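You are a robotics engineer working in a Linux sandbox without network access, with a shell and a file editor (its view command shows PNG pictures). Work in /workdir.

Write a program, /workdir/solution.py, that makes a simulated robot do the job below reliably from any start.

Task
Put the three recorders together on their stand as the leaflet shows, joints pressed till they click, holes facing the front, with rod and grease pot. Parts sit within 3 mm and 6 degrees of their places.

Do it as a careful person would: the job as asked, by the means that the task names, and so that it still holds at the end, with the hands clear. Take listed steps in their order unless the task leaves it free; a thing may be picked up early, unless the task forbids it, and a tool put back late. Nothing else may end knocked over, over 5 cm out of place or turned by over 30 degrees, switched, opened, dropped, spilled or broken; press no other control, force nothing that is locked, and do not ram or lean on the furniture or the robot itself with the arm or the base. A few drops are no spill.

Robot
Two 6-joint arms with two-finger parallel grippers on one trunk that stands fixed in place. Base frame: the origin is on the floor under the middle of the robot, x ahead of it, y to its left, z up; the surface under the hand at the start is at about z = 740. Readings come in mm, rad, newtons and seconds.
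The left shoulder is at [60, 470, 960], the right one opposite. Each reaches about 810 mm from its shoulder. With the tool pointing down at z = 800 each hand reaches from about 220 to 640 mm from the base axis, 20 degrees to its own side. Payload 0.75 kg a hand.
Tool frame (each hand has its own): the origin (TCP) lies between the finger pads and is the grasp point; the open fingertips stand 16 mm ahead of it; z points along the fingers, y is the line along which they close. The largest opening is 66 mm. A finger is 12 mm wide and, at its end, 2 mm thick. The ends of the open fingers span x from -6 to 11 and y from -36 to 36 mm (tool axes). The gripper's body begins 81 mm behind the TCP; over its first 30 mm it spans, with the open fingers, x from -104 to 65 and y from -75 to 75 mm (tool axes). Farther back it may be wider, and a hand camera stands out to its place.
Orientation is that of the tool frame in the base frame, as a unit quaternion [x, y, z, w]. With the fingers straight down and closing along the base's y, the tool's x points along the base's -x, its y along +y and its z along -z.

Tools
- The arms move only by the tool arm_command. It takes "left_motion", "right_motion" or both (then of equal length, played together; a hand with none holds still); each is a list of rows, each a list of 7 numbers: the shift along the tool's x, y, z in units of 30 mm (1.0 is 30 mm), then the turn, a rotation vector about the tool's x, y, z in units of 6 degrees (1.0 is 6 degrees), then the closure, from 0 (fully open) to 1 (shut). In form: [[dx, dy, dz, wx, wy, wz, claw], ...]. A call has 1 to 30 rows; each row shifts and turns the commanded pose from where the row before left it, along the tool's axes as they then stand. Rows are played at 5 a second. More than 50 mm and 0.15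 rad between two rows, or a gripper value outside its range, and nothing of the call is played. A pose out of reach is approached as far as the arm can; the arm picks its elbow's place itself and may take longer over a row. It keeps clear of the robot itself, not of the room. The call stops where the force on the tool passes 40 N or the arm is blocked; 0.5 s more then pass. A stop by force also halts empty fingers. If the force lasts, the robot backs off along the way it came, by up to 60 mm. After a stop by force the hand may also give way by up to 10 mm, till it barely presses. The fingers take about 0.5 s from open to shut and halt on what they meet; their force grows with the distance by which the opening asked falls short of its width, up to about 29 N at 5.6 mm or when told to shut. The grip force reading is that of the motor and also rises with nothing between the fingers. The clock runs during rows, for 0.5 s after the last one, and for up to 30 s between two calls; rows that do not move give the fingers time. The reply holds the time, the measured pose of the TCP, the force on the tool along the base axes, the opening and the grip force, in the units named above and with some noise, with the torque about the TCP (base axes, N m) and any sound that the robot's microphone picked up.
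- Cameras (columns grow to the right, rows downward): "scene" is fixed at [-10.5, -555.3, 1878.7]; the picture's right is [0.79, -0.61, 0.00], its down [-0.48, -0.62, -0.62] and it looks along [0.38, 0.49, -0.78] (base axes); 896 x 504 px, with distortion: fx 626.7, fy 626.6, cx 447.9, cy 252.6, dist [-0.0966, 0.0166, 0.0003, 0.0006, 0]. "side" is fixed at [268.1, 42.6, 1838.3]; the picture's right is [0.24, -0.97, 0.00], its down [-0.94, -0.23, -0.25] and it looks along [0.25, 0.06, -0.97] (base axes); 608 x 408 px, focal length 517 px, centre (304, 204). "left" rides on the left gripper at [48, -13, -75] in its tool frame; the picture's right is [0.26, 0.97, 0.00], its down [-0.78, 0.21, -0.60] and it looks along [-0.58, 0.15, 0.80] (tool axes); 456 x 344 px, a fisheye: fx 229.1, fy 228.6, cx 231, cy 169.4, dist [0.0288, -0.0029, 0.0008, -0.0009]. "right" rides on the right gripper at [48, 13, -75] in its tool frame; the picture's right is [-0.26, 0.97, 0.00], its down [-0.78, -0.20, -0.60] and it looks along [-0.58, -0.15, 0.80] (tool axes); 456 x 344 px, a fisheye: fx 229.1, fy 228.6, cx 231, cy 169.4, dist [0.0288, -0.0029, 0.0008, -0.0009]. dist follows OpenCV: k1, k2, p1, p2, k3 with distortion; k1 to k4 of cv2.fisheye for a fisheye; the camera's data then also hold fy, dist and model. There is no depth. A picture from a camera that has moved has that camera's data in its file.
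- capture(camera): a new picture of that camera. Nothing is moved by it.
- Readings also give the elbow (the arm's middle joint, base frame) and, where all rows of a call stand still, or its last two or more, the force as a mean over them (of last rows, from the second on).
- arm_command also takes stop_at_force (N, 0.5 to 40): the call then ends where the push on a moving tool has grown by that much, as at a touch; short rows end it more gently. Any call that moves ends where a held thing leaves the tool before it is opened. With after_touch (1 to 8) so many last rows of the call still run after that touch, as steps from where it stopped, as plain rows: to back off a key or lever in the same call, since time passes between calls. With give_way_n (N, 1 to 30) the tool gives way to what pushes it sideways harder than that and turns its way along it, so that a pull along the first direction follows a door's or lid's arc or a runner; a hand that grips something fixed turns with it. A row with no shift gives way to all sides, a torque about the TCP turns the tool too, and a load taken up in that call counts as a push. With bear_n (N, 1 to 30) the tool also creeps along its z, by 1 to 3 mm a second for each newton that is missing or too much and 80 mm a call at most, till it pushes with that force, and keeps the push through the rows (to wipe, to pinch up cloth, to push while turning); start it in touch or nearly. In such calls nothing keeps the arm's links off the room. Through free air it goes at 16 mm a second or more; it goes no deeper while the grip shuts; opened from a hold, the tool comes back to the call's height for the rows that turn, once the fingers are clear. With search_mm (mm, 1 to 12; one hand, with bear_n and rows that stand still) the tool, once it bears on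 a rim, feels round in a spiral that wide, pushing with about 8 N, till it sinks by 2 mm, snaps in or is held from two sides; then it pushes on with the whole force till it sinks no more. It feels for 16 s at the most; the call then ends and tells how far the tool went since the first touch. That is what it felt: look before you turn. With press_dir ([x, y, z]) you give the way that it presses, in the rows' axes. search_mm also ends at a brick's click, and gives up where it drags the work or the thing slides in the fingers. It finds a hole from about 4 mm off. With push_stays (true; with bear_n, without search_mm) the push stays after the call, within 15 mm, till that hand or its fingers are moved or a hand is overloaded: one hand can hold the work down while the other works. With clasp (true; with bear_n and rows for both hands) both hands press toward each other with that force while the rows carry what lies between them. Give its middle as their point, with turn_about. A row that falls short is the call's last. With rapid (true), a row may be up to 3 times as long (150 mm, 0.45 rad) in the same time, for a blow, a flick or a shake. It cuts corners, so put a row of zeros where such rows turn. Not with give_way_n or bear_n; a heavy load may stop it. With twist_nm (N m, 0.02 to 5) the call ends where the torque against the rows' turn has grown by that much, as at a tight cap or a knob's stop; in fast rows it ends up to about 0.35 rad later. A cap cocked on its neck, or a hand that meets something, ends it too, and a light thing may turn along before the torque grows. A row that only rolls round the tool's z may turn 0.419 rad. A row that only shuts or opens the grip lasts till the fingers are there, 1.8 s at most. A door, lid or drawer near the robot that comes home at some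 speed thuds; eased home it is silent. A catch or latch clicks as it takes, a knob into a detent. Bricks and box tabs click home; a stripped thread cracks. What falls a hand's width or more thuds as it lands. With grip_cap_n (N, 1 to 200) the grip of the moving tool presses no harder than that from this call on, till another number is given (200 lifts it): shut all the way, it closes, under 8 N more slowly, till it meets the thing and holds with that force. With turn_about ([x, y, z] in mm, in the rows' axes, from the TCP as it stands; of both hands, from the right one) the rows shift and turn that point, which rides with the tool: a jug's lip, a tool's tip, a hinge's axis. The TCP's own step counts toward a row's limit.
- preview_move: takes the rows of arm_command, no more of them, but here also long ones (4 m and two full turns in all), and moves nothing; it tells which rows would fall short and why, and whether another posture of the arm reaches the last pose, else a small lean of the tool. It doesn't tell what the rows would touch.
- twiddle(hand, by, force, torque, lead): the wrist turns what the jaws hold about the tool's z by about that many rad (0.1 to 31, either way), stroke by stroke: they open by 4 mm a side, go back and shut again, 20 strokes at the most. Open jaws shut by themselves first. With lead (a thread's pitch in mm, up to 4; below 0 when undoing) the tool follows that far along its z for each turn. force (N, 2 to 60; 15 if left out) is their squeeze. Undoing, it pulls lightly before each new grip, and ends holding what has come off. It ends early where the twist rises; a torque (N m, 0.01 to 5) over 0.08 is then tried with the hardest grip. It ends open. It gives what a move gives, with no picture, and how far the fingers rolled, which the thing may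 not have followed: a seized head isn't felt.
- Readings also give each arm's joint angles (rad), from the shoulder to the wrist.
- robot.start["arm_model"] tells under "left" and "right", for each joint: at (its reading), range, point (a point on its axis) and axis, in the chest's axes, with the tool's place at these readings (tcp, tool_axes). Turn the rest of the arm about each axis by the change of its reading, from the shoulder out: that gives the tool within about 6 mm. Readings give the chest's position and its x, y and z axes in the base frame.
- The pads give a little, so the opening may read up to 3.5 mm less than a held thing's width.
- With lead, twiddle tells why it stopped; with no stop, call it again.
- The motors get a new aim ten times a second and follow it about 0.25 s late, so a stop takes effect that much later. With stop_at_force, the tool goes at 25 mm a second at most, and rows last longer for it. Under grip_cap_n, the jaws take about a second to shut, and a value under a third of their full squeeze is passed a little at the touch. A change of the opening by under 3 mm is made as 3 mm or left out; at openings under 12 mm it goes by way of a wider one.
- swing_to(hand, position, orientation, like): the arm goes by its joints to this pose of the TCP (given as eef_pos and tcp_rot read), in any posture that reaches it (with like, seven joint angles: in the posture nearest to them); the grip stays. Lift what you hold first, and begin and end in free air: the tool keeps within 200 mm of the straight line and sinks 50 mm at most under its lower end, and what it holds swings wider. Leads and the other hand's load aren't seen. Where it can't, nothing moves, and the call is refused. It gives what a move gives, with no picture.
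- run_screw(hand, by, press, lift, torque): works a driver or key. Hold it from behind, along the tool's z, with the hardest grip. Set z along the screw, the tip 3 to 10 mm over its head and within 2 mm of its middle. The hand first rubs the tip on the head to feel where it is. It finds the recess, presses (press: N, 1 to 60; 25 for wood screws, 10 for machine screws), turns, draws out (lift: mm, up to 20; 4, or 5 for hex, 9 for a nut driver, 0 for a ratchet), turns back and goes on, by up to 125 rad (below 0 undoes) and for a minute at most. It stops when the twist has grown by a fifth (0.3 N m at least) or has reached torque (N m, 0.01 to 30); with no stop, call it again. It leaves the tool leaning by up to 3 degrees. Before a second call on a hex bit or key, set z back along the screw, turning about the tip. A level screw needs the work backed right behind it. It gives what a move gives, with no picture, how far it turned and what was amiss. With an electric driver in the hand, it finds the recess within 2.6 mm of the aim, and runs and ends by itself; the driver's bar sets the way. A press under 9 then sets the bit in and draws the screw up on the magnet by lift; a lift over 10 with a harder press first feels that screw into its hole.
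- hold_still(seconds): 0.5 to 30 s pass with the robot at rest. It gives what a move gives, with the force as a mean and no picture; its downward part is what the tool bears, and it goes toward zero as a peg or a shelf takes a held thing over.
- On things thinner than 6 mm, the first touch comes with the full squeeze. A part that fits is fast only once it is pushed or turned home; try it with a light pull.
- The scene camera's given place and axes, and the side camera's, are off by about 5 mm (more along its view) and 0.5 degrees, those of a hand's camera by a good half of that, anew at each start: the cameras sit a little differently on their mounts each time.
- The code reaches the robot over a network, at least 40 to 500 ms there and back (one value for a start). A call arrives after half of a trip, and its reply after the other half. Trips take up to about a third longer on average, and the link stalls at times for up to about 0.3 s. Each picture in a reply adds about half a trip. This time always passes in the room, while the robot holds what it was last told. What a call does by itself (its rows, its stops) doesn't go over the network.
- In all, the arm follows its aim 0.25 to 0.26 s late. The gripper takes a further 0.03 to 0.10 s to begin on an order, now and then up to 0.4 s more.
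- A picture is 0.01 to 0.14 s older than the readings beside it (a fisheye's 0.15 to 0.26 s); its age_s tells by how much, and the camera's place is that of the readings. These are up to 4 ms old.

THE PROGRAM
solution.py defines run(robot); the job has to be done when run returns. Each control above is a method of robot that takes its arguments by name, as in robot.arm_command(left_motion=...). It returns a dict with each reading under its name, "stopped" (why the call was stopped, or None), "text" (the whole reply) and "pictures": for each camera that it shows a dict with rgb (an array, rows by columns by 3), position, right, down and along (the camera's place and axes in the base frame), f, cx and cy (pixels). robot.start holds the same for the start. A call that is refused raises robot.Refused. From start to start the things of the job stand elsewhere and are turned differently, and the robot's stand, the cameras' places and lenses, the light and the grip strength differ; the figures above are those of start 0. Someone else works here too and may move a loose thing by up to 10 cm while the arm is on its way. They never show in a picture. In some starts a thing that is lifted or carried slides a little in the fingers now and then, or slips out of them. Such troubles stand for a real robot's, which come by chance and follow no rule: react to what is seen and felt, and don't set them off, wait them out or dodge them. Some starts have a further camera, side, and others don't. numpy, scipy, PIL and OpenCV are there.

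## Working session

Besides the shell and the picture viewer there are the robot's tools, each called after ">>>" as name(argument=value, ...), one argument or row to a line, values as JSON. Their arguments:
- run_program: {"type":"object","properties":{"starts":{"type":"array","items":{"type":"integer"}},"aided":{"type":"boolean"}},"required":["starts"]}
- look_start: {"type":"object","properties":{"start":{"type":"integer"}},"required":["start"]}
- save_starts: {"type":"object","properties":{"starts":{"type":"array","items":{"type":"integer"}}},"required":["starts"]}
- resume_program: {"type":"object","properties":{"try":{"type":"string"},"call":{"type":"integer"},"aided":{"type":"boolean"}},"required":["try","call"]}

Start 0 reads:
clock: 0.0
left_eef_pos: [366.4, 199.5, 1043.9]
left_tcp_rot: [0.001, 1.0, 0.004, -0.006]
left_force: [0.0, -0.5, 0.5]
left_moment: [-0.04, -0.01, 0.0]
left_finger_gap: 66.0
left_grasp_force: 0.0
left_joint angles: [0.723, 0.178, 0.0, 1.396, 0.002, 1.583, 0.721]
left_elbow: [143.8, 396.1, 1245.0]
right_eef_pos: [337.5, -99.2, 1015.4]
right_tcp_rot: [-0.001, 1.0, -0.005, -0.004]
right_force: [0.5, -0.1, 0.3]
right_moment: [-0.01, 0.03, -0.03]
right_finger_gap: 66.0
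right_grasp_force: 0.1
right_joint angles: [0.929, 0.377, 0.0, 1.199, 0.002, 1.58, 0.923]
right_elbow: [159.0, -336.9, 1216.9]
chest position: [0.0, 0.2, 960.0]
chest axes: [[1.0, -0.0002, 0.0], [0.0002, 1.0, 0.0], [0.0, 0.0, 1.0]]
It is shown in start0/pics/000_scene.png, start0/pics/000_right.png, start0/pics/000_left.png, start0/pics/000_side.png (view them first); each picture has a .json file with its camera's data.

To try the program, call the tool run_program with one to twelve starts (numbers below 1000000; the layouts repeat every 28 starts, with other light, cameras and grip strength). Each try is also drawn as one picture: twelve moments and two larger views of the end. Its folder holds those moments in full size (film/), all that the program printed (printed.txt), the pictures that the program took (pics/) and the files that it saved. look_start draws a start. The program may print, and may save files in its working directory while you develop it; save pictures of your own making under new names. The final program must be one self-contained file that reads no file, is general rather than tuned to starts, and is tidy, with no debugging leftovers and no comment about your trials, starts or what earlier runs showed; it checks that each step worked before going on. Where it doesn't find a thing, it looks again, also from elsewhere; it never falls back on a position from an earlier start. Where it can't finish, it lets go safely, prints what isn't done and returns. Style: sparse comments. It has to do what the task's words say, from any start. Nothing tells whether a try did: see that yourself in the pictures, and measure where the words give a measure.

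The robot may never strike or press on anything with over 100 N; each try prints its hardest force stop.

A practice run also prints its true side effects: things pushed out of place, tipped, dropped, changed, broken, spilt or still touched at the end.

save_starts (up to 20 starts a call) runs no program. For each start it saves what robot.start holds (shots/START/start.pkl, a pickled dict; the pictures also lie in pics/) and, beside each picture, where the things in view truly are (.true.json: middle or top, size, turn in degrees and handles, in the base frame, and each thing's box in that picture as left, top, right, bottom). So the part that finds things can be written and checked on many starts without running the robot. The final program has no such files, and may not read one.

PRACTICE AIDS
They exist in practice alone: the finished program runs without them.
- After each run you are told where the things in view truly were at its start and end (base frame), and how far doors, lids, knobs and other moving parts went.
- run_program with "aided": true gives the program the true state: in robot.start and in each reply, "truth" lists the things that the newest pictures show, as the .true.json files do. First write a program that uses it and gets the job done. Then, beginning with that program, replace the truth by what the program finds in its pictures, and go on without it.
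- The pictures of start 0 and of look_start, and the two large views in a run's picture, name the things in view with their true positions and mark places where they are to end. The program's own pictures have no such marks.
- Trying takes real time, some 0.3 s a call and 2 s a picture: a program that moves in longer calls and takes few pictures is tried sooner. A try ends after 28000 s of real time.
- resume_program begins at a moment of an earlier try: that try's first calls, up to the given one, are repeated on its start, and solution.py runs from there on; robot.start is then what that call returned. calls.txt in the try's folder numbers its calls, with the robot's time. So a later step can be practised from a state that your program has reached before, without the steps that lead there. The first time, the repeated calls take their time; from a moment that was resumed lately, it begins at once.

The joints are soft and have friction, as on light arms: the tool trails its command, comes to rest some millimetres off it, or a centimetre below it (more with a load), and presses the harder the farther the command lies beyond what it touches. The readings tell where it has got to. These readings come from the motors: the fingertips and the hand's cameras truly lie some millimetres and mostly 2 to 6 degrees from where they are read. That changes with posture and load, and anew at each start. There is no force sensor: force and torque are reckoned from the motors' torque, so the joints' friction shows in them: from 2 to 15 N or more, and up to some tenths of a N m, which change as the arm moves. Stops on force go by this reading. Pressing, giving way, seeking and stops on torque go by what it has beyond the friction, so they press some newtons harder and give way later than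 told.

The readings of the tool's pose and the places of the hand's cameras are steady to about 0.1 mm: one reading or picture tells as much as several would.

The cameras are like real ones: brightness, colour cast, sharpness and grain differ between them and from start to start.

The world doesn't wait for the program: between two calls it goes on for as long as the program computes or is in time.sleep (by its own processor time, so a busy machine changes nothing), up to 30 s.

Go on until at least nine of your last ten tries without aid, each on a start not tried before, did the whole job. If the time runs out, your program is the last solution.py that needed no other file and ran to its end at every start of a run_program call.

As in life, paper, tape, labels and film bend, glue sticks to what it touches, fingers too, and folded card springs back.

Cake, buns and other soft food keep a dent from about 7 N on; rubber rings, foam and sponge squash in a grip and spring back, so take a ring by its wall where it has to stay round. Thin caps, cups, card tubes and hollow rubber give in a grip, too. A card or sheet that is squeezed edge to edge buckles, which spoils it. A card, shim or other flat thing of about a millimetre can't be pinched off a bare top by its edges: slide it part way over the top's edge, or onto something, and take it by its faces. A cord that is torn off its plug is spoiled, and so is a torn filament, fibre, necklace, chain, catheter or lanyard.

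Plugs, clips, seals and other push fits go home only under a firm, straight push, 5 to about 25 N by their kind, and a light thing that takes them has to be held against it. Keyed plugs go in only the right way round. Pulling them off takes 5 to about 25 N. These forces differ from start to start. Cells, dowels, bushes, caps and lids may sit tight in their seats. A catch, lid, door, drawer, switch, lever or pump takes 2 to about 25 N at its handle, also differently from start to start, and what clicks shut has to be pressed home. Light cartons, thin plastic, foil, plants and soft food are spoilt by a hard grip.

```bash
cd /workdir; ls -laR . | head -50; cat start0/pics/*.json; nproc; free -g; python3 -c "import cv2, numpy, scipy, PIL; print(cv2.__version__, numpy.__version__, scipy.__version__)"; python3 --version
```

```text
.:
total 16
drwxr-xr-x  4 agent agent 4096 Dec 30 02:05 .
drwxr-xr-x 22 root  root  4096 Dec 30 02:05 ..
drwxr-xr-x  2 agent agent 4096 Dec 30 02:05 pics
drwxr-xr-x  3 agent agent 4096 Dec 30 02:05 start0

./pics:
total 8
drwxr-xr-x 2 agent agent 4096 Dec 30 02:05 .
drwxr-xr-x 4 agent agent 4096 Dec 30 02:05 ..

./start0:
total 12
drwxr-xr-x 3 agent agent 4096 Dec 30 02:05 .
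drwxr-xr-x 4 agent agent 4096 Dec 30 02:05 ..
drwxr-xr-x 2 agent agent 4096 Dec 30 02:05 pics

./start0/pics:
total 1452
drwxr-xr-x 2 agent agent   4096 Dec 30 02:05 .
drwxr-xr-x 3 agent agent   4096 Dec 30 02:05 ..
-rw-r--r-- 1 agent agent    273 Jan  1  1970 000_left.json
-rw-r--r-- 1 agent agent 211656 Jan  1  1970 000_left.png
-rw-r--r-- 1 agent agent    274 Jan  1  1970 000_right.json
-rw-r--r-- 1 agent agent 201183 Jan  1  1970 000_right.png
-rw-r--r-- 1 agent agent    275 Jan  1  1970 000_scene.json
-rw-r--r-- 1 agent agent 707084 Jan  1  1970 000_scene.png
-rw-r--r-- 1 agent agent    195 Jan  1  1970 000_side.json
-rw-r--r-- 1 agent agent 334280 Jan  1  1970 000_side.png
{"position": [319.1, 185.3, 1119.1], "right": [-0.2529, 0.9674, 0.0121], "down": [0.7844, 0.1977, 0.5878], "along": [0.5663, 0.1582, -0.8089], "f": 229.1, "cx": 231.0, "cy": 169.4, "fy": 228.6, "dist": [0.0288, -0.0029, 0.0008, -0.0009], "model": "fisheye", "age_s": 0.207}{"position": [290.4, -85.5, 1089.9], "right": [0.2545, 0.967, -0.0127], "down": [0.7818, -0.1979, 0.5913], "along": [0.5692, -0.1604, -0.8064], "f": 229.1, "cx": 231.0, "cy": 169.4, "fy": 228.6, "dist": [0.0288, -0.0029, 0.0008, -0.0009], "model": "fisheye", "age_s": 0.208}{"position": [-10.5, -555.3, 1878.7], "right": [0.7916, -0.6111, 0.0], "down": [-0.4778, -0.6189, -0.6234], "along": [0.3809, 0.4934, -0.7819], "f": 626.7, "cx": 447.9, "cy": 252.6, "fy": 626.6, "dist": [-0.0966, 0.0166, 0.0003, 0.0006, 0], "model": "radial", "age_s": 0.102}{"position": [268.1, 42.6, 1838.3], "right": [0.2398, -0.9708, 0.0], "down": [-0.9391, -0.2319, -0.2535], "along": [0.2461, 0.0608, -0.9673], "f": 517.4, "cx": 304.0, "cy": 204.0, "age_s": 0.063}2
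               total        used        free      shared  buff/cache   available
Mem:               3           0           3           0           0           3
Swap:              0           0           0
4.12.0 2.3.5 1.16.1
Python 3.13.15
```

View /workdir/start0/pics/000_scene.png

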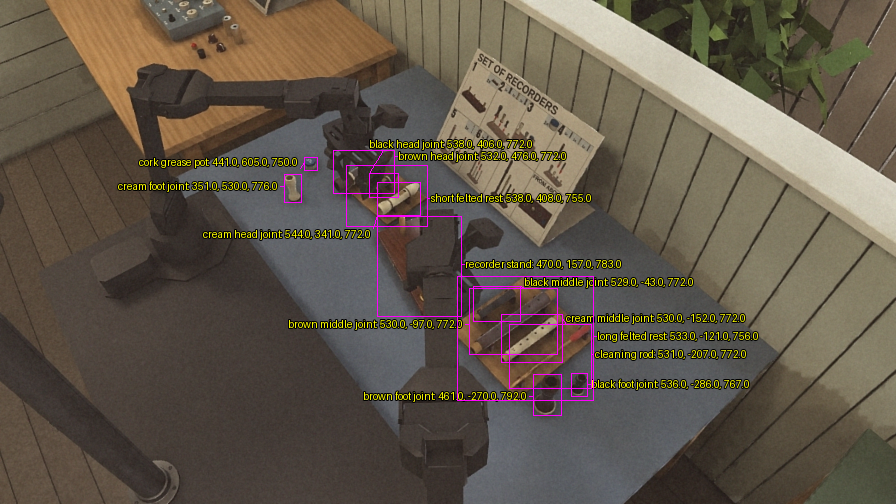

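View /workdir/start0/pics/000_side.png

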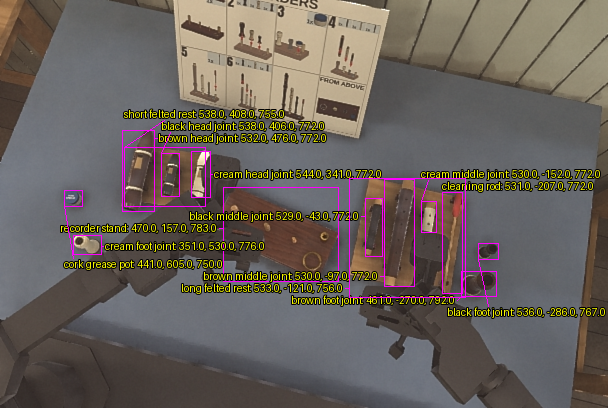

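View /workdir/start0/pics/000_left.png

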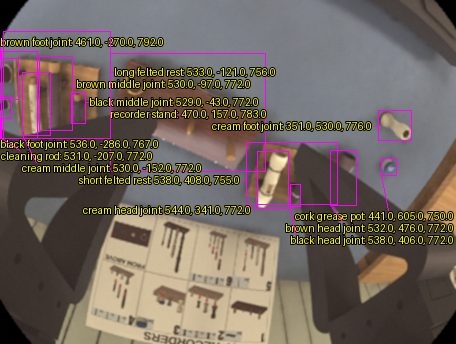

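View /workdir/start0/pics/000_right.png

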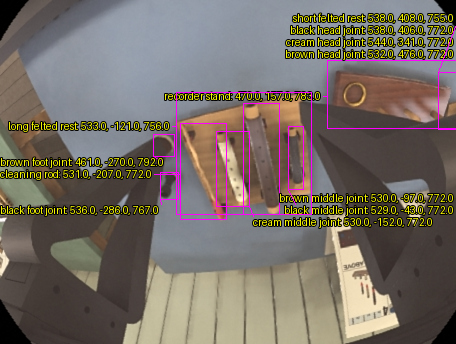

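>>> save_starts(
  starts=[0,1,2,3,4,5,6,7,8,9,10,11,12,13,14,15,16,17,18,19],
)

```text
shots/0: start.pkl, pics/000_scene.true.json, pics/000_right.true.json, pics/000_left.true.json, pics/000_side.true.json
shots/1: start.pkl, pics/000_scene.true.json, pics/000_right.true.json, pics/000_left.true.json, pics/000_side.true.json
shots/2: start.pkl, pics/000_scene.true.json, pics/000_right.true.json, pics/000_left.true.json, pics/000_side.true.json
shots/3: start.pkl, pics/000_scene.true.json, pics/000_right.true.json, pics/000_left.true.json, pics/000_side.true.json
shots/4: start.pkl, pics/000_scene.true.json, pics/000_right.true.json, pics/000_left.true.json, pics/000_side.true.json
shots/5: start.pkl, pics/000_scene.true.json, pics/000_right.true.json, pics/000_left.true.json, pics/000_side.true.json
shots/6: start.pkl, pics/000_scene.true.json, pics/000_right.true.json, pics/000_left.true.json, pics/000_side.true.json
shots/7: start.pkl, pics/000_scene.true.json, pics/000_right.true.json, pics/000_left.true.json, pics/000_side.true.json
shots/8: start.pkl, pics/000_scene.true.json, pics/000_right.true.json, pics/000_left.true.json, pics/000_side.true.json
shots/9: start.pkl, pics/000_scene.true.json, pics/000_right.true.json, pics/000_left.true.json, pics/000_side.true.json
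shots/10: start.pkl, pics/000_scene.true.json, pics/000_right.true.json, pics/000_left.true.json, pics/000_side.true.json
shots/11: start.pkl, pics/000_scene.true.json, pics/000_right.true.json, pics/000_left.true.json, pics/000_side.true.json
shots/12: start.pkl, pics/000_scene.true.json, pics/000_right.true.json, pics/000_left.true.json, pics/000_side.true.json
shots/13: start.pkl, pics/000_scene.true.json, pics/000_right.true.json, pics/000_left.true.json, pics/000_side.true.json
shots/14: start.pkl, pics/000_scene.true.json, pics/000_right.true.json, pics/000_left.true.json, pics/000_side.true.json
shots/15: start.pkl, pics/000_scene.true.json, pics/000_right.true.json, pics/000_left.true.json, pics/000_side.true.json
shots/16: start.pkl, pics/000_scene.true.json, pics/000_right.true.json, pics/000_left.true.json, pics/000_side.true.json
shots/17: start.pkl, pics/000_scene.true.json, pics/000_right.true.json, pics/000_left.true.json, pics/000_side.true.json
shots/18: start.pkl, pics/000_scene.true.json, pics/000_right.true.json, pics/000_left.true.json, pics/000_side.true.json
shots/19: start.pkl, pics/000_scene.true.json, pics/000_right.true.json, pics/000_left.true.json, pics/000_side.true.json
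```

>>> save_starts(
  starts=[20,21,22,23,24,25,26,27],
)

```text
shots/20: start.pkl, pics/000_scene.true.json, pics/000_right.true.json, pics/000_left.true.json, pics/000_side.true.json
shots/21: start.pkl, pics/000_scene.true.json, pics/000_right.true.json, pics/000_left.true.json, pics/000_side.true.json
shots/22: start.pkl, pics/000_scene.true.json, pics/000_right.true.json, pics/000_left.true.json, pics/000_side.true.json
shots/23: start.pkl, pics/000_scene.true.json, pics/000_right.true.json, pics/000_left.true.json, pics/000_side.true.json
shots/24: start.pkl, pics/000_scene.true.json, pics/000_right.true.json, pics/000_left.true.json, pics/000_side.true.json
shots/25: start.pkl, pics/000_scene.true.json, pics/000_right.true.json, pics/000_left.true.json, pics/000_side.true.json
shots/26: start.pkl, pics/000_scene.true.json, pics/000_right.true.json, pics/000_left.true.json, pics/000_side.true.json
shots/27: start.pkl, pics/000_scene.true.json, pics/000_right.true.json, pics/000_left.true.json, pics/000_side.true.json
```

```bash
cd /workdir; ls shots/0 shots/0/pics; python3 -c "
import json,pickle
for t in json.load(open('shots/0/pics/000_scene.true.json')) if True else []: print(t)
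s=pickle.load(open('shots/0/start.pkl','rb'))
for k,v in s.items():
    if k=='pictures':
        for c,p in v.items(): print(c,{a:(b if a!='rgb' else b.shape) for a,b in p.items()})
    else: print(k,':',v)
"; cat shots/0/pics/000_scene.true.json
```

```text
shots/0:
pics
start.pkl

shots/0/pics:
000_left.json
000_left.png
000_left.true.json
000_right.json
000_right.png
000_right.true.json
000_scene.json
000_scene.png
000_scene.true.json
000_side.json
000_side.png
000_side.true.json
time_s
things
stopped : None
text : clock: 0.0
left_eef_pos: [366.4, 199.5, 1043.9]
left_tcp_rot: [0.001, 1.0, 0.004, -0.006]
left_force: [0.0, -0.5, 0.5]
left_moment: [-0.04, -0.01, 0.0]
left_finger_gap: 66.0
left_grasp_force: 0.0
left_joint angles: [0.723, 0.178, 0.0, 1.396, 0.002, 1.583, 0.721]
left_elbow: [143.8, 396.1, 1245.0]
right_eef_pos: [337.5, -99.2, 1015.4]
right_tcp_rot: [-0.001, 1.0, -0.005, -0.004]
right_force: [0.5, -0.1, 0.3]
right_moment: [-0.01, 0.03, -0.03]
right_finger_gap: 66.0
right_grasp_force: 0.1
right_joint angles: [0.929, 0.377, 0.0, 1.199, 0.002, 1.58, 0.923]
right_elbow: [159.0, -336.9, 1216.9]
chest position: [0.0, 0.2, 960.0]
chest axes: [[1.0, -0.0002, 0.0], [0.0002, 1.0, 0.0], [0.0, 0.0, 1.0]]
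clock : 0.0
left_eef_pos : [366.4, 199.5, 1043.9]
left_tcp_rot : [0.001, 1.0, 0.004, -0.006]
left_force : [0.0, -0.5, 0.5]
left_moment : [-0.04, -0.01, 0.0]
left_finger_gap : 66.0
left_grasp_force : 0.0
left_joint angles : [0.723, 0.178, 0.0, 1.396, 0.002, 1.583, 0.721]
left_elbow : [143.8, 396.1, 1245.0]
right_eef_pos : [337.5, -99.2, 1015.4]
right_tcp_rot : [-0.001, 1.0, -0.005, -0.004]
right_force : [0.5, -0.1, 0.3]
right_moment : [-0.01, 0.03, -0.03]
right_finger_gap : 66.0
right_grasp_force : 0.1
right_joint angles : [0.929, 0.377, 0.0, 1.199, 0.002, 1.58, 0.923]
right_elbow : [159.0, -336.9, 1216.9]
chest position : [0.0, 0.2, 960.0]
chest axes : [[1.0, -0.0002, 0.0], [0.0002, 1.0, 0.0], [0.0, 0.0, 1.0]]
scene {'position': array([ -10.5, -555.3, 1878.7]), 'right': array([ 0.7916, -0.6111,  0.    ]), 'down': array([-0.4778, -0.6189, -0.6234]), 'along': array([ 0.3809,  0.4934, -0.7819]), 'f': 626.7, 'cx': 447.9, 'cy': 252.6, 'fy': 626.6, 'dist': array([-0.0966,  0.0166,  0.0003,  0.0006,  0.    ]), 'model': 'radial', 'age_s': 0.102, 'rgb': (504, 896, 3)}
right {'position': array([ 290.4,  -85.5, 1089.9]), 'right': array([ 0.2545,  0.967 , -0.0127]), 'down': array([ 0.7818, -0.1979,  0.5913]), 'along': array([ 0.5692, -0.1604, -0.8064]), 'f': 229.1, 'cx': 231.0, 'cy': 169.4, 'fy': 228.6, 'dist': array([ 0.0288, -0.0029,  0.0008, -0.0009]), 'model': 'fisheye', 'age_s': 0.208, 'rgb': (344, 456, 3)}
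left {'position': array([ 319.1,  185.3, 1119.1]), 'right': array([-0.2529,  0.9674,  0.0121]), 'down': array([0.7844, 0.1977, 0.5878]), 'along': array([ 0.5663,  0.1582, -0.8089]), 'f': 229.1, 'cx': 231.0, 'cy': 169.4, 'fy': 228.6, 'dist': array([ 0.0288, -0.0029,  0.0008, -0.0009]), 'model': 'fisheye', 'age_s': 0.207, 'rgb': (344, 456, 3)}
side {'position': array([ 268.1,   42.6, 1838.3]), 'right': array([ 0.2398, -0.9708,  0.    ]), 'down': array([-0.9391, -0.2319, -0.2535]), 'along': array([ 0.2461,  0.0608, -0.9673]), 'f': 517.4, 'cx': 304.0, 'cy': 204.0, 'age_s': 0.063, 'rgb': (408, 608, 3)}
arm_model : {'left': {'at': [0.72239, 0.17802, 0.0, 1.39609, 0.00244, 1.58354, 0.7203], 'range': [[-3.05433, 3.05433], [-1.81514, 1.22173], [0.0, 0.0], [0.03491, 3.10669], [-3.05433, 3.05433], [-1.8326, 2.19911], [-3.05433, 3.05433]], 'point': [[60.0, 470.0, -48.0], [60.0, 470.0, 0.0], [60.0, 470.0, 0.0], [143.8, 396.1, 284.7], [293.9, 263.9, 284.0], [368.9, 197.8, 283.7], [367.5, 198.7, 179.0]], 'axis': [[0.0, 0.0, -1.0], [0.6611, 0.7503, 0.0], [0.0, 0.0, 0.0], [0.6611, 0.7503, 0.0], [-0.7503, 0.6611, 0.0034], [0.6611, 0.7503, -0.0024], [0.0137, -0.0089, 0.9999]], 'slides': [False, False, False, False, False, False, False], 'tcp': [366.2, 199.6, 84.0], 'tool_axes': [[-0.9999, 0.0012, 0.0129], [0.0013, 1.0, 0.0089], [-0.0129, 0.0089, -0.9999]]}, 'right': {'at': [0.92764, 0.37769, 0.0, 1.19887, 0.0014, 1.57935, 0.92398], 'range': [[-3.05433, 3.05433], [-1.81514, 1.22173], [0.0, 0.0], [0.03491, 3.10669], [-3.05433, 3.05433], [-1.8326, 2.19911], [-3.05433, 3.05433]], 'point': [[60.0, -470.0, -48.1], [60.0, -470.0, 0.0], [60.0, -470.0, 0.0], [159.5, -337.2, 256.9], [279.5, -177.1, 255.7], [339.5, -97.1, 255.2], [338.4, -98.2, 150.4]], 'axis': [[0.0, 0.0, 1.0], [-0.8002, 0.5997, 0.0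], [0.0, 0.0, 0.0], [-0.8002, 0.5997, 0.0], [0.5997, 0.8002, -0.0057], [-0.8002, 0.5997, 0.0014], [-0.0096, -0.0105, -0.9999]], 'slides': [False, False, False, False, False, False, False], 'tcp': [337.6, -99.2, 55.4], 'tool_axes': [[-1.0, -0.0028, 0.0089], [-0.0029, 0.9999, -0.0105], [-0.0088, -0.0105, -0.9999]]}}
{"time_s": 0.0, "things": [{"name": "recorder stand", "centre": [470.0, 157.0, 783.0], "size": [250.0, 110.0, 86.0], "yaw": -101.0, "tilt": 0, "foot_top_z": [740.0, 826.0], "box": [377, 216, 461, 316]}, {"name": "brown foot joint", "centre": [461.0, -270.0, 792.0], "size": [40.0, 40.0, 105.0], "yaw": -98.0, "tilt": 0, "foot_top_z": [740.0, 845.0], "box": [533, 374, 561, 415]}, {"name": "cream foot joint", "centre": [351.0, 530.0, 776.0], "size": [31.0, 31.0, 72.0], "yaw": 124.0, "tilt": 0, "foot_top_z": [740.0, 812.0], "box": [284, 174, 301, 202]}, {"name": "black foot joint", "centre": [536.0, -286.0, 767.0], "size": [25.0, 25.0, 55.0], "yaw": 34.0, "tilt": 0, "foot_top_z": [740.0, 795.0], "box": [571, 373, 587, 396]}, {"name": "cleaning rod", "centre": [531.0, -207.0, 772.0], "size": [14.0, 14.0, 225.0], "yaw": -89.0, "tilt": 90, "foot_top_z": [764.0, 780.0], "box": [509, 324, 591, 388]}, {"name": "cork grease pot", "centre": [441.0, 605.0, 750.0], "size": [30.0, 30.0, 21.0], "yaw": -79.0, "tilt": 0, "foot_top_z": [740.0, 761.0], "box": [304, 157, 317, 170]}, {"name": "brown middle joint", "centre": [530.0, -97.0, 772.0], "size": [29.0, 29.0, 229.0], "yaw": -89.0, "tilt": 90, "foot_top_z": [757.0, 786.0], "box": [469, 288, 557, 354]}, {"name": "brown head joint", "centre": [532.0, 476.0, 772.0], "size": [37.0, 37.0, 178.0], "yaw": -85.0, "tilt": 90, "foot_top_z": [753.0, 790.0], "box": [333, 150, 394, 193]}, {"name": "cream middle joint", "centre": [530.0, -152.0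, 772.0], "size": [22.0, 22.0, 161.0], "yaw": -89.0, "tilt": 90, "foot_top_z": [761.0, 783.0], "box": [501, 314, 562, 362]}, {"name": "cream head joint", "centre": [544.0, 341.0, 772.0], "size": [28.0, 28.0, 123.0], "yaw": -85.0, "tilt": 90, "foot_top_z": [758.0, 786.0], "box": [377, 182, 420, 215]}, {"name": "black middle joint", "centre": [529.0, -43.0, 772.0], "size": [18.0, 18.0, 123.0], "yaw": -89.0, "tilt": 90, "foot_top_z": [763.0, 781.0], "box": [473, 286, 520, 321]}, {"name": "black head joint", "centre": [538.0, 406.0, 772.0], "size": [23.0, 23.0, 93.0], "yaw": -85.0, "tilt": 90, "foot_top_z": [760.0, 783.0], "box": [369, 173, 398, 197]}, {"name": "long felted rest", "centre": [533.0, -121.0, 756.0], "size": [213.0, 220.0, 31.0], "yaw": -89.0, "tilt": 0, "foot_top_z": [740.0, 771.0], "box": [457, 276, 593, 400]}, {"name": "short felted rest", "centre": [538.0, 408.0, 755.0], "size": [195.0, 130.0, 30.0], "yaw": -85.0, "tilt": 0, "foot_top_z": [740.0, 770.0], "box": [346, 165, 427, 226]}]}
```

```bash
cd /workdir; mkdir -p v; cat > dump.py <<'E'
import json,pickle,glob
for s in range(28):
    st=pickle.load(open(f'shots/{s}/start.pkl','rb'))
    T={}
    for f in glob.glob(f'shots/{s}/pics/*.true.json'):
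        for t in json.load(open(f))['things']: T[t['name']]=t
    print('==',s,list(st['pictures']),st['left_eef_pos'],st['right_eef_pos'],st['chest position'], st['pictures']['scene']['position'],st['pictures']['scene']['f'], st['pictures'].get('side',{}).get('position'))
    for n in sorted(T): t=T[n]; print('   ',n,t['centre'],t['size'],t['yaw'],t['tilt'],t['foot_top_z'])
E
python3 dump.py | head -130
python3 -c "
import cv2
for c in ['scene','side','left','right']:
    im=cv2.imread(f'shots/0/pics/000_{c}.png'); s=2 if c=='scene' else 3
    cv2.imwrite(f'v/{c}0.png',cv2.resize(im,None,fx=s,fy=s,interpolation=cv2.INTER_CUBIC))
"
```

```text
== 0 ['scene', 'right', 'left', 'side'] [366.4, 199.5, 1043.9] [337.5, -99.2, 1015.4] [0.0, 0.2, 960.0] [ -10.5 -555.3 1878.7] 626.7 [ 268.1   42.6 1838.3]
    black foot joint [536.0, -286.0, 767.0] [25.0, 25.0, 55.0] 34.0 0 [740.0, 795.0]
    black head joint [538.0, 406.0, 772.0] [23.0, 23.0, 93.0] -85.0 90 [760.0, 783.0]
    black middle joint [529.0, -43.0, 772.0] [18.0, 18.0, 123.0] -89.0 90 [763.0, 781.0]
    brown foot joint [461.0, -270.0, 792.0] [40.0, 40.0, 105.0] -98.0 0 [740.0, 845.0]
    brown head joint [532.0, 476.0, 772.0] [37.0, 37.0, 178.0] -85.0 90 [753.0, 790.0]
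    brown middle joint [530.0, -97.0, 772.0] [29.0, 29.0, 229.0] -89.0 90 [757.0, 786.0]
    cleaning rod [531.0, -207.0, 772.0] [14.0, 14.0, 225.0] -89.0 90 [764.0, 780.0]
    cork grease pot [441.0, 605.0, 750.0] [30.0, 30.0, 21.0] -79.0 0 [740.0, 761.0]
    cream foot joint [351.0, 530.0, 776.0] [31.0, 31.0, 72.0] 124.0 0 [740.0, 812.0]
    cream head joint [544.0, 341.0, 772.0] [28.0, 28.0, 123.0] -85.0 90 [758.0, 786.0]
    cream middle joint [530.0, -152.0, 772.0] [22.0, 22.0, 161.0] -89.0 90 [761.0, 783.0]
    long felted rest [533.0, -121.0, 756.0] [213.0, 220.0, 31.0] -89.0 0 [740.0, 771.0]
    recorder stand [470.0, 157.0, 783.0] [250.0, 110.0, 86.0] -101.0 0 [740.0, 826.0]
    short felted rest [538.0, 408.0, 755.0] [195.0, 130.0, 30.0] -85.0 0 [740.0, 770.0]
== 1 ['scene', 'right', 'left', 'side'] [342.1, 239.3, 1008.2] [333.0, -115.4, 1000.9] [-0.1, -0.0, 960.1] [ 784.7  795.4 1513.1] 460.1 [  49.6  -68.1 2178.3]
    black foot joint [519.0, -294.0, 767.0] [25.0, 25.0, 55.0] -127.0 0 [740.0, 795.0]
    black head joint [406.0, 402.0, 772.0] [23.0, 23.0, 93.0] -119.0 90 [760.0, 783.0]
    black middle joint [417.0, -16.0, 772.0] [18.0, 18.0, 123.0] -87.0 90 [763.0, 781.0]
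    brown foot joint [444.0, -247.0, 792.0] [40.0, 40.0, 105.0] 167.0 0 [740.0, 845.0]
    brown head joint [440.0, 463.0, 772.0] [37.0, 37.0, 178.0] -119.0 90 [753.0, 790.0]
    brown middle joint [420.0, -71.0, 772.0] [29.0, 29.0, 229.0] -87.0 90 [757.0, 786.0]
    cleaning rod [425.0, -180.0, 772.0] [14.0, 14.0, 225.0] -87.0 90 [764.0, 780.0]
    cork grease pot [610.0, 569.0, 750.0] [30.0, 30.0, 21.0] -94.0 0 [740.0, 761.0]
    cream foot joint [404.0, 571.0, 776.0] [31.0, 31.0, 72.0] -133.0 0 [740.0, 812.0]
    cream head joint [375.0, 345.0, 772.0] [28.0, 28.0, 123.0] -119.0 90 [758.0, 786.0]
    cream middle joint [422.0, -126.0, 772.0] [22.0, 22.0, 161.0] -87.0 90 [761.0, 783.0]
    long felted rest [424.0, -94.0, 756.0] [213.0, 220.0, 31.0] -87.0 0 [740.0, 771.0]
    recorder stand [438.0, 157.0, 783.0] [250.0, 110.0, 86.0] -29.0 0 [740.0, 826.0]
    short felted rest [407.0, 404.0, 755.0] [195.0, 130.0, 30.0] -119.0 0 [740.0, 770.0]
== 2 ['scene', 'right', 'left', 'side'] [326.5, 134.8, 1024.8] [332.4, -116.4, 1037.1] [-0.0, -0.1, 960.1] [ 175.9  818.1 1442.3] 484.1 [ 123.7  -36.6 2162.3]
    black foot joint [529.0, -365.0, 767.0] [25.0, 25.0, 55.0] -65.0 0 [740.0, 795.0]
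    black head joint [587.0, 355.0, 772.0] [23.0, 23.0, 93.0] -88.0 90 [760.0, 783.0]
    black middle joint [557.0, -90.0, 772.0] [18.0, 18.0, 123.0] -90.0 90 [763.0, 781.0]
    brown foot joint [422.0, -331.0, 792.0] [40.0, 40.0, 105.0] -82.0 0 [740.0, 845.0]
    brown head joint [584.0, 425.0, 772.0] [37.0, 37.0, 178.0] -88.0 90 [753.0, 790.0]
    brown middle joint [557.0, -145.0, 772.0] [29.0, 29.0, 229.0] -90.0 90 [757.0, 786.0]
    cleaning rod [557.0, -255.0, 772.0] [14.0, 14.0, 225.0] -90.0 90 [764.0, 780.0]
    cork grease pot [533.0, 549.0, 750.0] [30.0, 30.0, 21.0] -107.0 0 [740.0, 761.0]
    cream foot joint [337.0, 469.0, 776.0] [31.0, 31.0, 72.0] -156.0 0 [740.0, 812.0]
    cream head joint [589.0, 290.0, 772.0] [28.0, 28.0, 123.0] -88.0 90 [758.0, 786.0]
    cream middle joint [557.0, -200.0, 772.0] [22.0, 22.0, 161.0] -90.0 90 [761.0, 783.0]
    long felted rest [560.0, -169.0, 756.0] [213.0, 220.0, 31.0] -90.0 0 [740.0, 771.0]
    recorder stand [552.0, 94.0, 783.0] [250.0, 110.0, 86.0] -119.0 0 [740.0, 826.0]
    short felted rest [587.0, 358.0, 755.0] [195.0, 130.0, 30.0] -88.0 0 [740.0, 770.0]
== 3 ['scene', 'right', 'left', 'side'] [315.1, 159.9, 1037.3] [336.1, -106.7, 1017.1] [-0.1, -0.0, 959.9] [ 247.9 -743.6 1382. ] 555.4 [ 153.6  161.8 1805.8]
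    black foot joint [625.0, -338.0, 767.0] [25.0, 25.0, 55.0] -104.0 0 [740.0, 795.0]
    black head joint [555.0, 355.0, 772.0] [23.0, 23.0, 93.0] -90.0 90 [760.0, 783.0]
    black middle joint [572.0, -84.0, 772.0] [18.0, 18.0, 123.0] -93.0 90 [763.0, 781.0]
    brown foot joint [501.0, -371.0, 792.0] [40.0, 40.0, 105.0] -87.0 0 [740.0, 845.0]
    brown head joint [555.0, 425.0, 772.0] [37.0, 37.0, 178.0] -90.0 90 [753.0, 790.0]
    brown middle joint [570.0, -139.0, 772.0] [29.0, 29.0, 229.0] -93.0 90 [757.0, 786.0]
    cleaning rod [564.0, -248.0, 772.0] [14.0, 14.0, 225.0] -93.0 90 [764.0, 780.0]
    cork grease pot [686.0, 479.0, 750.0] [30.0, 30.0, 21.0] 11.0 0 [740.0, 761.0]
    cream foot joint [356.0, 385.0, 776.0] [31.0, 31.0, 72.0] -1.0 0 [740.0, 812.0]
    cream head joint [555.0, 290.0, 772.0] [28.0, 28.0, 123.0] -90.0 90 [758.0, 786.0]
    cream middle joint [566.0, -194.0, 772.0] [22.0, 22.0, 161.0] -93.0 90 [761.0, 783.0]
    long felted rest [571.0, -163.0, 756.0] [213.0, 220.0, 31.0] -93.0 0 [740.0, 771.0]
    recorder stand [477.0, 102.0, 783.0] [250.0, 110.0, 86.0] -116.0 0 [740.0, 826.0]
    short felted rest [555.0, 357.0, 755.0] [195.0, 130.0, 30.0] -90.0 0 [740.0, 770.0]
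== 4 ['scene', 'right', 'left', 'side'] [432.0, 316.0, 990.3] [368.7, -655.3, 947.7] [-0.0, 0.2, 960.0] [-111.2 -608.8 1658.3] 626.7 [ 647.6   74.7 2057.4]
    black foot joint [601.0, -223.0, 767.0] [25.0, 25.0, 55.0] 65.0 0 [740.0, 795.0]
    black head joint [592.0, 450.0, 772.0] [23.0, 23.0, 93.0] -71.0 90 [760.0, 783.0]
    black key [471.0, -952.0, 754.0] [12.0, 208.0, 29.0] -90.0 0 [740.0, 769.0]
    black middle joint [573.0, 44.0, 772.0] [18.0, 18.0, 123.0] -120.0 90 [763.0, 781.0]
    brown foot joint [434.0, -240.0, 792.0] [40.0, 40.0, 105.0] -77.0 0 [740.0, 845.0]
    brown head joint [569.0, 516.0, 772.0] [37.0, 37.0, 178.0] -71.0 90 [753.0, 790.0]
    brown middle joint [546.0, -4.0, 772.0] [29.0, 29.0, 229.0] -120.0 90 [757.0, 786.0]
    cleaning rod [490.0, -99.0, 772.0] [14.0, 14.0, 225.0] -120.0 90 [764.0, 780.0]
    cork grease pot [531.0, 670.0, 750.0] [30.0, 30.0, 21.0] -34.0 0 [740.0, 761.0]
    cream foot joint [402.0, 479.0, 776.0] [31.0, 31.0, 72.0] -149.0 0 [740.0, 812.0]
    cream head joint [613.0, 388.0, 772.0] [28.0, 28.0, 123.0] -71.0 90 [758.0, 786.0]
    cream middle joint [517.0, -52.0, 772.0] [22.0, 22.0, 161.0] -120.0 90 [761.0, 783.0]
    long felted rest [536.0, -26.0, 756.0] [213.0, 220.0, 31.0] -120.0 0 [740.0, 771.0]
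    recorder leaflet [811.0, 247.0, 873.0] [420.0, 193.0, 265.0] -91.0 0 [740.0, 1005.0]
    recorder stand [538.0, 221.0, 783.0] [250.0, 110.0, 86.0] 14.0 0 [740.0, 826.0]
    short felted rest [591.0, 452.0, 755.0] [195.0, 130.0, 30.0] -71.0 0 [740.0, 770.0]
== 5 ['scene', 'right', 'left', 'side'] [341.0, 87.0, 992.2] [370.3, -263.8, 1071.5] [0.0, 0.0, 960.1] [ 362.3  664.1 1503.4] 462.0 [  24.   156.9 2078.5]
    black foot joint [651.0, -297.0, 767.0] [25.0, 25.0, 55.0] -99.0 0 [740.0, 795.0]
    black head joint [554.0, 256.0, 772.0] [23.0, 23.0, 93.0] -91.0 90 [760.0, 783.0]
    black middle joint [487.0, -183.0, 772.0] [18.0, 18.0, 123.0] -93.0 90 [763.0, 781.0]
    brown foot joint [383.0, -427.0, 792.0] [40.0, 40.0, 105.0] -79.0 0 [740.0, 845.0]
    brown head joint [555.0, 326.0, 772.0] [37.0, 37.0, 178.0] -91.0 90 [753.0, 790.0]
    brown middle joint [485.0, -238.0, 772.0] [29.0, 29.0, 229.0] -93.0 90 [757.0, 786.0]
    cleaning rod [480.0, -347.0, 772.0] [14.0, 14.0, 225.0] -93.0 90 [764.0, 780.0]
    cork grease pot [534.0, 389.0, 750.0] [30.0, 30.0, 21.0] 2.0 0 [740.0, 761.0]
    cream foot joint [402.0, 386.0, 776.0] [31.0, 31.0, 72.0] -154.0 0 [740.0, 812.0]
    cream head joint [554.0, 191.0, 772.0] [28.0, 28.0, 123.0] -91.0 90 [758.0, 786.0]
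    cream middle joint [482.0, -293.0, 772.0] [22.0, 22.0, 161.0] -93.0 90 [761.0, 783.0]
    long felted rest [487.0, -261.0, 756.0] [213.0, 220.0, 31.0] -93.0 0 [740.0, 771.0]
    recorder stand [547.0, -33.0, 783.0] [250.0, 110.0, 86.0] -165.0 0 [740.0, 826.0]
    short felted rest [554.0, 259.0, 755.0] [195.0, 130.0, 30.0] -91.0 0 [740.0, 770.0]
== 6 ['scene', 'right', 'left', 'side'] [333.4, 116.3, 1046.2] [262.5, -120.2, 1083.9] [-0.1, 0.1, 960.0] [ 234.7 -669.2 1429.2] 532.5 [ 219.8  337.3 1809.1]
    black foot joint [513.0, -348.0, 767.0] [25.0, 25.0, 55.0] -97.0 0 [740.0, 795.0]
    black head joint [498.0, 359.0, 772.0] [23.0, 23.0, 93.0] -77.0 90 [760.0, 783.0]
    black middle joint [562.0, -89.0, 772.0] [18.0, 18.0, 123.0] -89.0 90 [763.0, 781.0]
    brown foot joint [403.0, -205.0, 792.0] [40.0, 40.0, 105.0] -26.0 0 [740.0, 845.0]
    brown head joint [483.0, 427.0, 772.0] [37.0, 37.0, 178.0] -77.0 90 [753.0, 790.0]
    brown middle joint [564.0, -144.0, 772.0] [29.0, 29.0, 229.0] -89.0 90 [757.0, 786.0]
    cleaning rod [566.0, -253.0, 772.0] [14.0, 14.0, 225.0] -89.0 90 [764.0, 780.0]
    cork grease pot [688.0, 500.0, 750.0] [30.0, 30.0, 21.0] -85.0 0 [740.0, 761.0]
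    cream foot joint [504.0, 538.0, 776.0] [31.0, 31.0, 72.0] -145.0 0 [740.0, 812.0]
    cream head joint [513.0, 295.0, 772.0] [28.0, 28.0, 123.0] -77.0 90 [758.0, 786.0]
    cream middle joint [564.0, -199.0, 772.0] [22.0, 22.0, 161.0] -89.0 90 [761.0, 783.0]
    recorder stand [456.0, 92.0, 783.0] [250.0, 110.0, 86.0] -98.0 0 [740.0, 826.0]
    short felted rest [498.0, 361.0, 755.0] [195.0, 130.0, 30.0] -77.0 0 [740.0, 770.0]
== 7 ['scene', 'right', 'left', 'side'] [344.7, 72.4, 1019.3] [374.3, -183.0, 1011.8] [-0.1, 0.1, 960.0] [1027.4  385.2 1635.4] 543.1 [ 245.1   64.9 1878.9]
    black foot joint [534.0, -421.0, 767.0] [25.0, 25.0, 55.0] -113.0 0 [740.0, 795.0]
    black head joint [450.0, 315.0, 772.0] [23.0, 23.0, 93.0] -88.0 90 [760.0, 783.0]
    black middle joint [598.0, -145.0, 772.0] [18.0, 18.0, 123.0] -91.0 90 [763.0, 781.0]
    brown foot joint [472.0, -432.0, 792.0] [40.0, 40.0, 105.0] 58.0 0 [740.0, 845.0]
    brown head joint [447.0, 385.0, 772.0] [37.0, 37.0, 178.0] -88.0 90 [753.0, 790.0]
    brown middle joint [598.0, -200.0, 772.0] [29.0, 29.0, 229.0] -91.0 90 [757.0, 786.0]
    cleaning rod [597.0, -309.0, 772.0] [14.0, 14.0, 225.0] -91.0 90 [764.0, 780.0]
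    cork grease pot [566.0, 509.0, 750.0] [30.0, 30.0, 21.0] -106.0 0 [740.0, 761.0]
    cream foot joint [399.0, 496.0, 776.0] [31.0, 31.0, 72.0] 7.0 0 [740.0, 812.0]
    cream head joint [452.0, 250.0, 772.0] [28.0, 28.0, 123.0] -88.0 90 [758.0, 786.0]
    cream middle joint [597.0, -255.0, 772.0] [22.0, 22.0, 161.0] -91.0 90 [761.0, 783.0]
    long felted rest [600.0, -223.0, 756.0] [213.0, 220.0, 31.0] -91.0 0 [740.0, 771.0]
    recorder stand [464.0, 44.0, 783.0] [250.0, 110.0, 86.0] -95.0 0 [740.0, 826.0]
    short felted rest [450.0, 318.0, 755.0] [195.0, 130.0, 30.0] -88.0 0 [740.0, 770.0]
== 8 ['scene', 'right', 'left', 'side'] [322.8, 143.1, 1035.3] [333.1, -114.0, 996.7] [0.1, 0.3, 960.1] [ 307.1  824.9 1488.2] 449.6 [ 292.1  139.  1848.2]
    black foot joint [573.0, -333.0, 767.0] [25.0, 25.0, 55.0] -70.0 0 [740.0, 795.0]
    black head joint [428.0, 341.0, 772.0] [23.0, 23.0, 93.0] -103.0 90 [760.0, 783.0]
    black middle joint [550.0, -86.0, 772.0] [18.0, 18.0, 123.0] -93.0 90 [763.0, 781.0]
    brown foot joint [416.0, -359.0, 792.0] [40.0, 40.0, 105.0] -70.0 0 [740.0, 845.0]
    brown head joint [444.0, 409.0, 772.0] [37.0, 37.0, 178.0] -103.0 90 [753.0, 790.0]
    brown middle joint [548.0, -140.0, 772.0] [29.0, 29.0, 229.0] -93.0 90 [757.0, 786.0]
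    cleaning rod [542.0, -250.0, 772.0] [14.0, 14.0, 225.0] -93.0 90 [764.0, 780.0]
    cork grease pot [630.0, 492.0, 750.0] [30.0, 30.0, 21.0] -103.0 0 [740.0, 761.0]Traceback (most recent call last):
  File "/workdir/dump.py", line 8, in <module>
    for n in sorted(T): t=T[n]; print('   ',n,t['centre'],t['size'],t['yaw'],t['tilt'],t['foot_top_z'])
                                ~~~~~^^^^^^^^^^^^^^^^^^^^^^^^^^^^^^^^^^^^^^^^^^^^^^^^^^^^^^^^^^^^^^^^^^
BrokenPipeError: [Errno 32] Broken pipe
```

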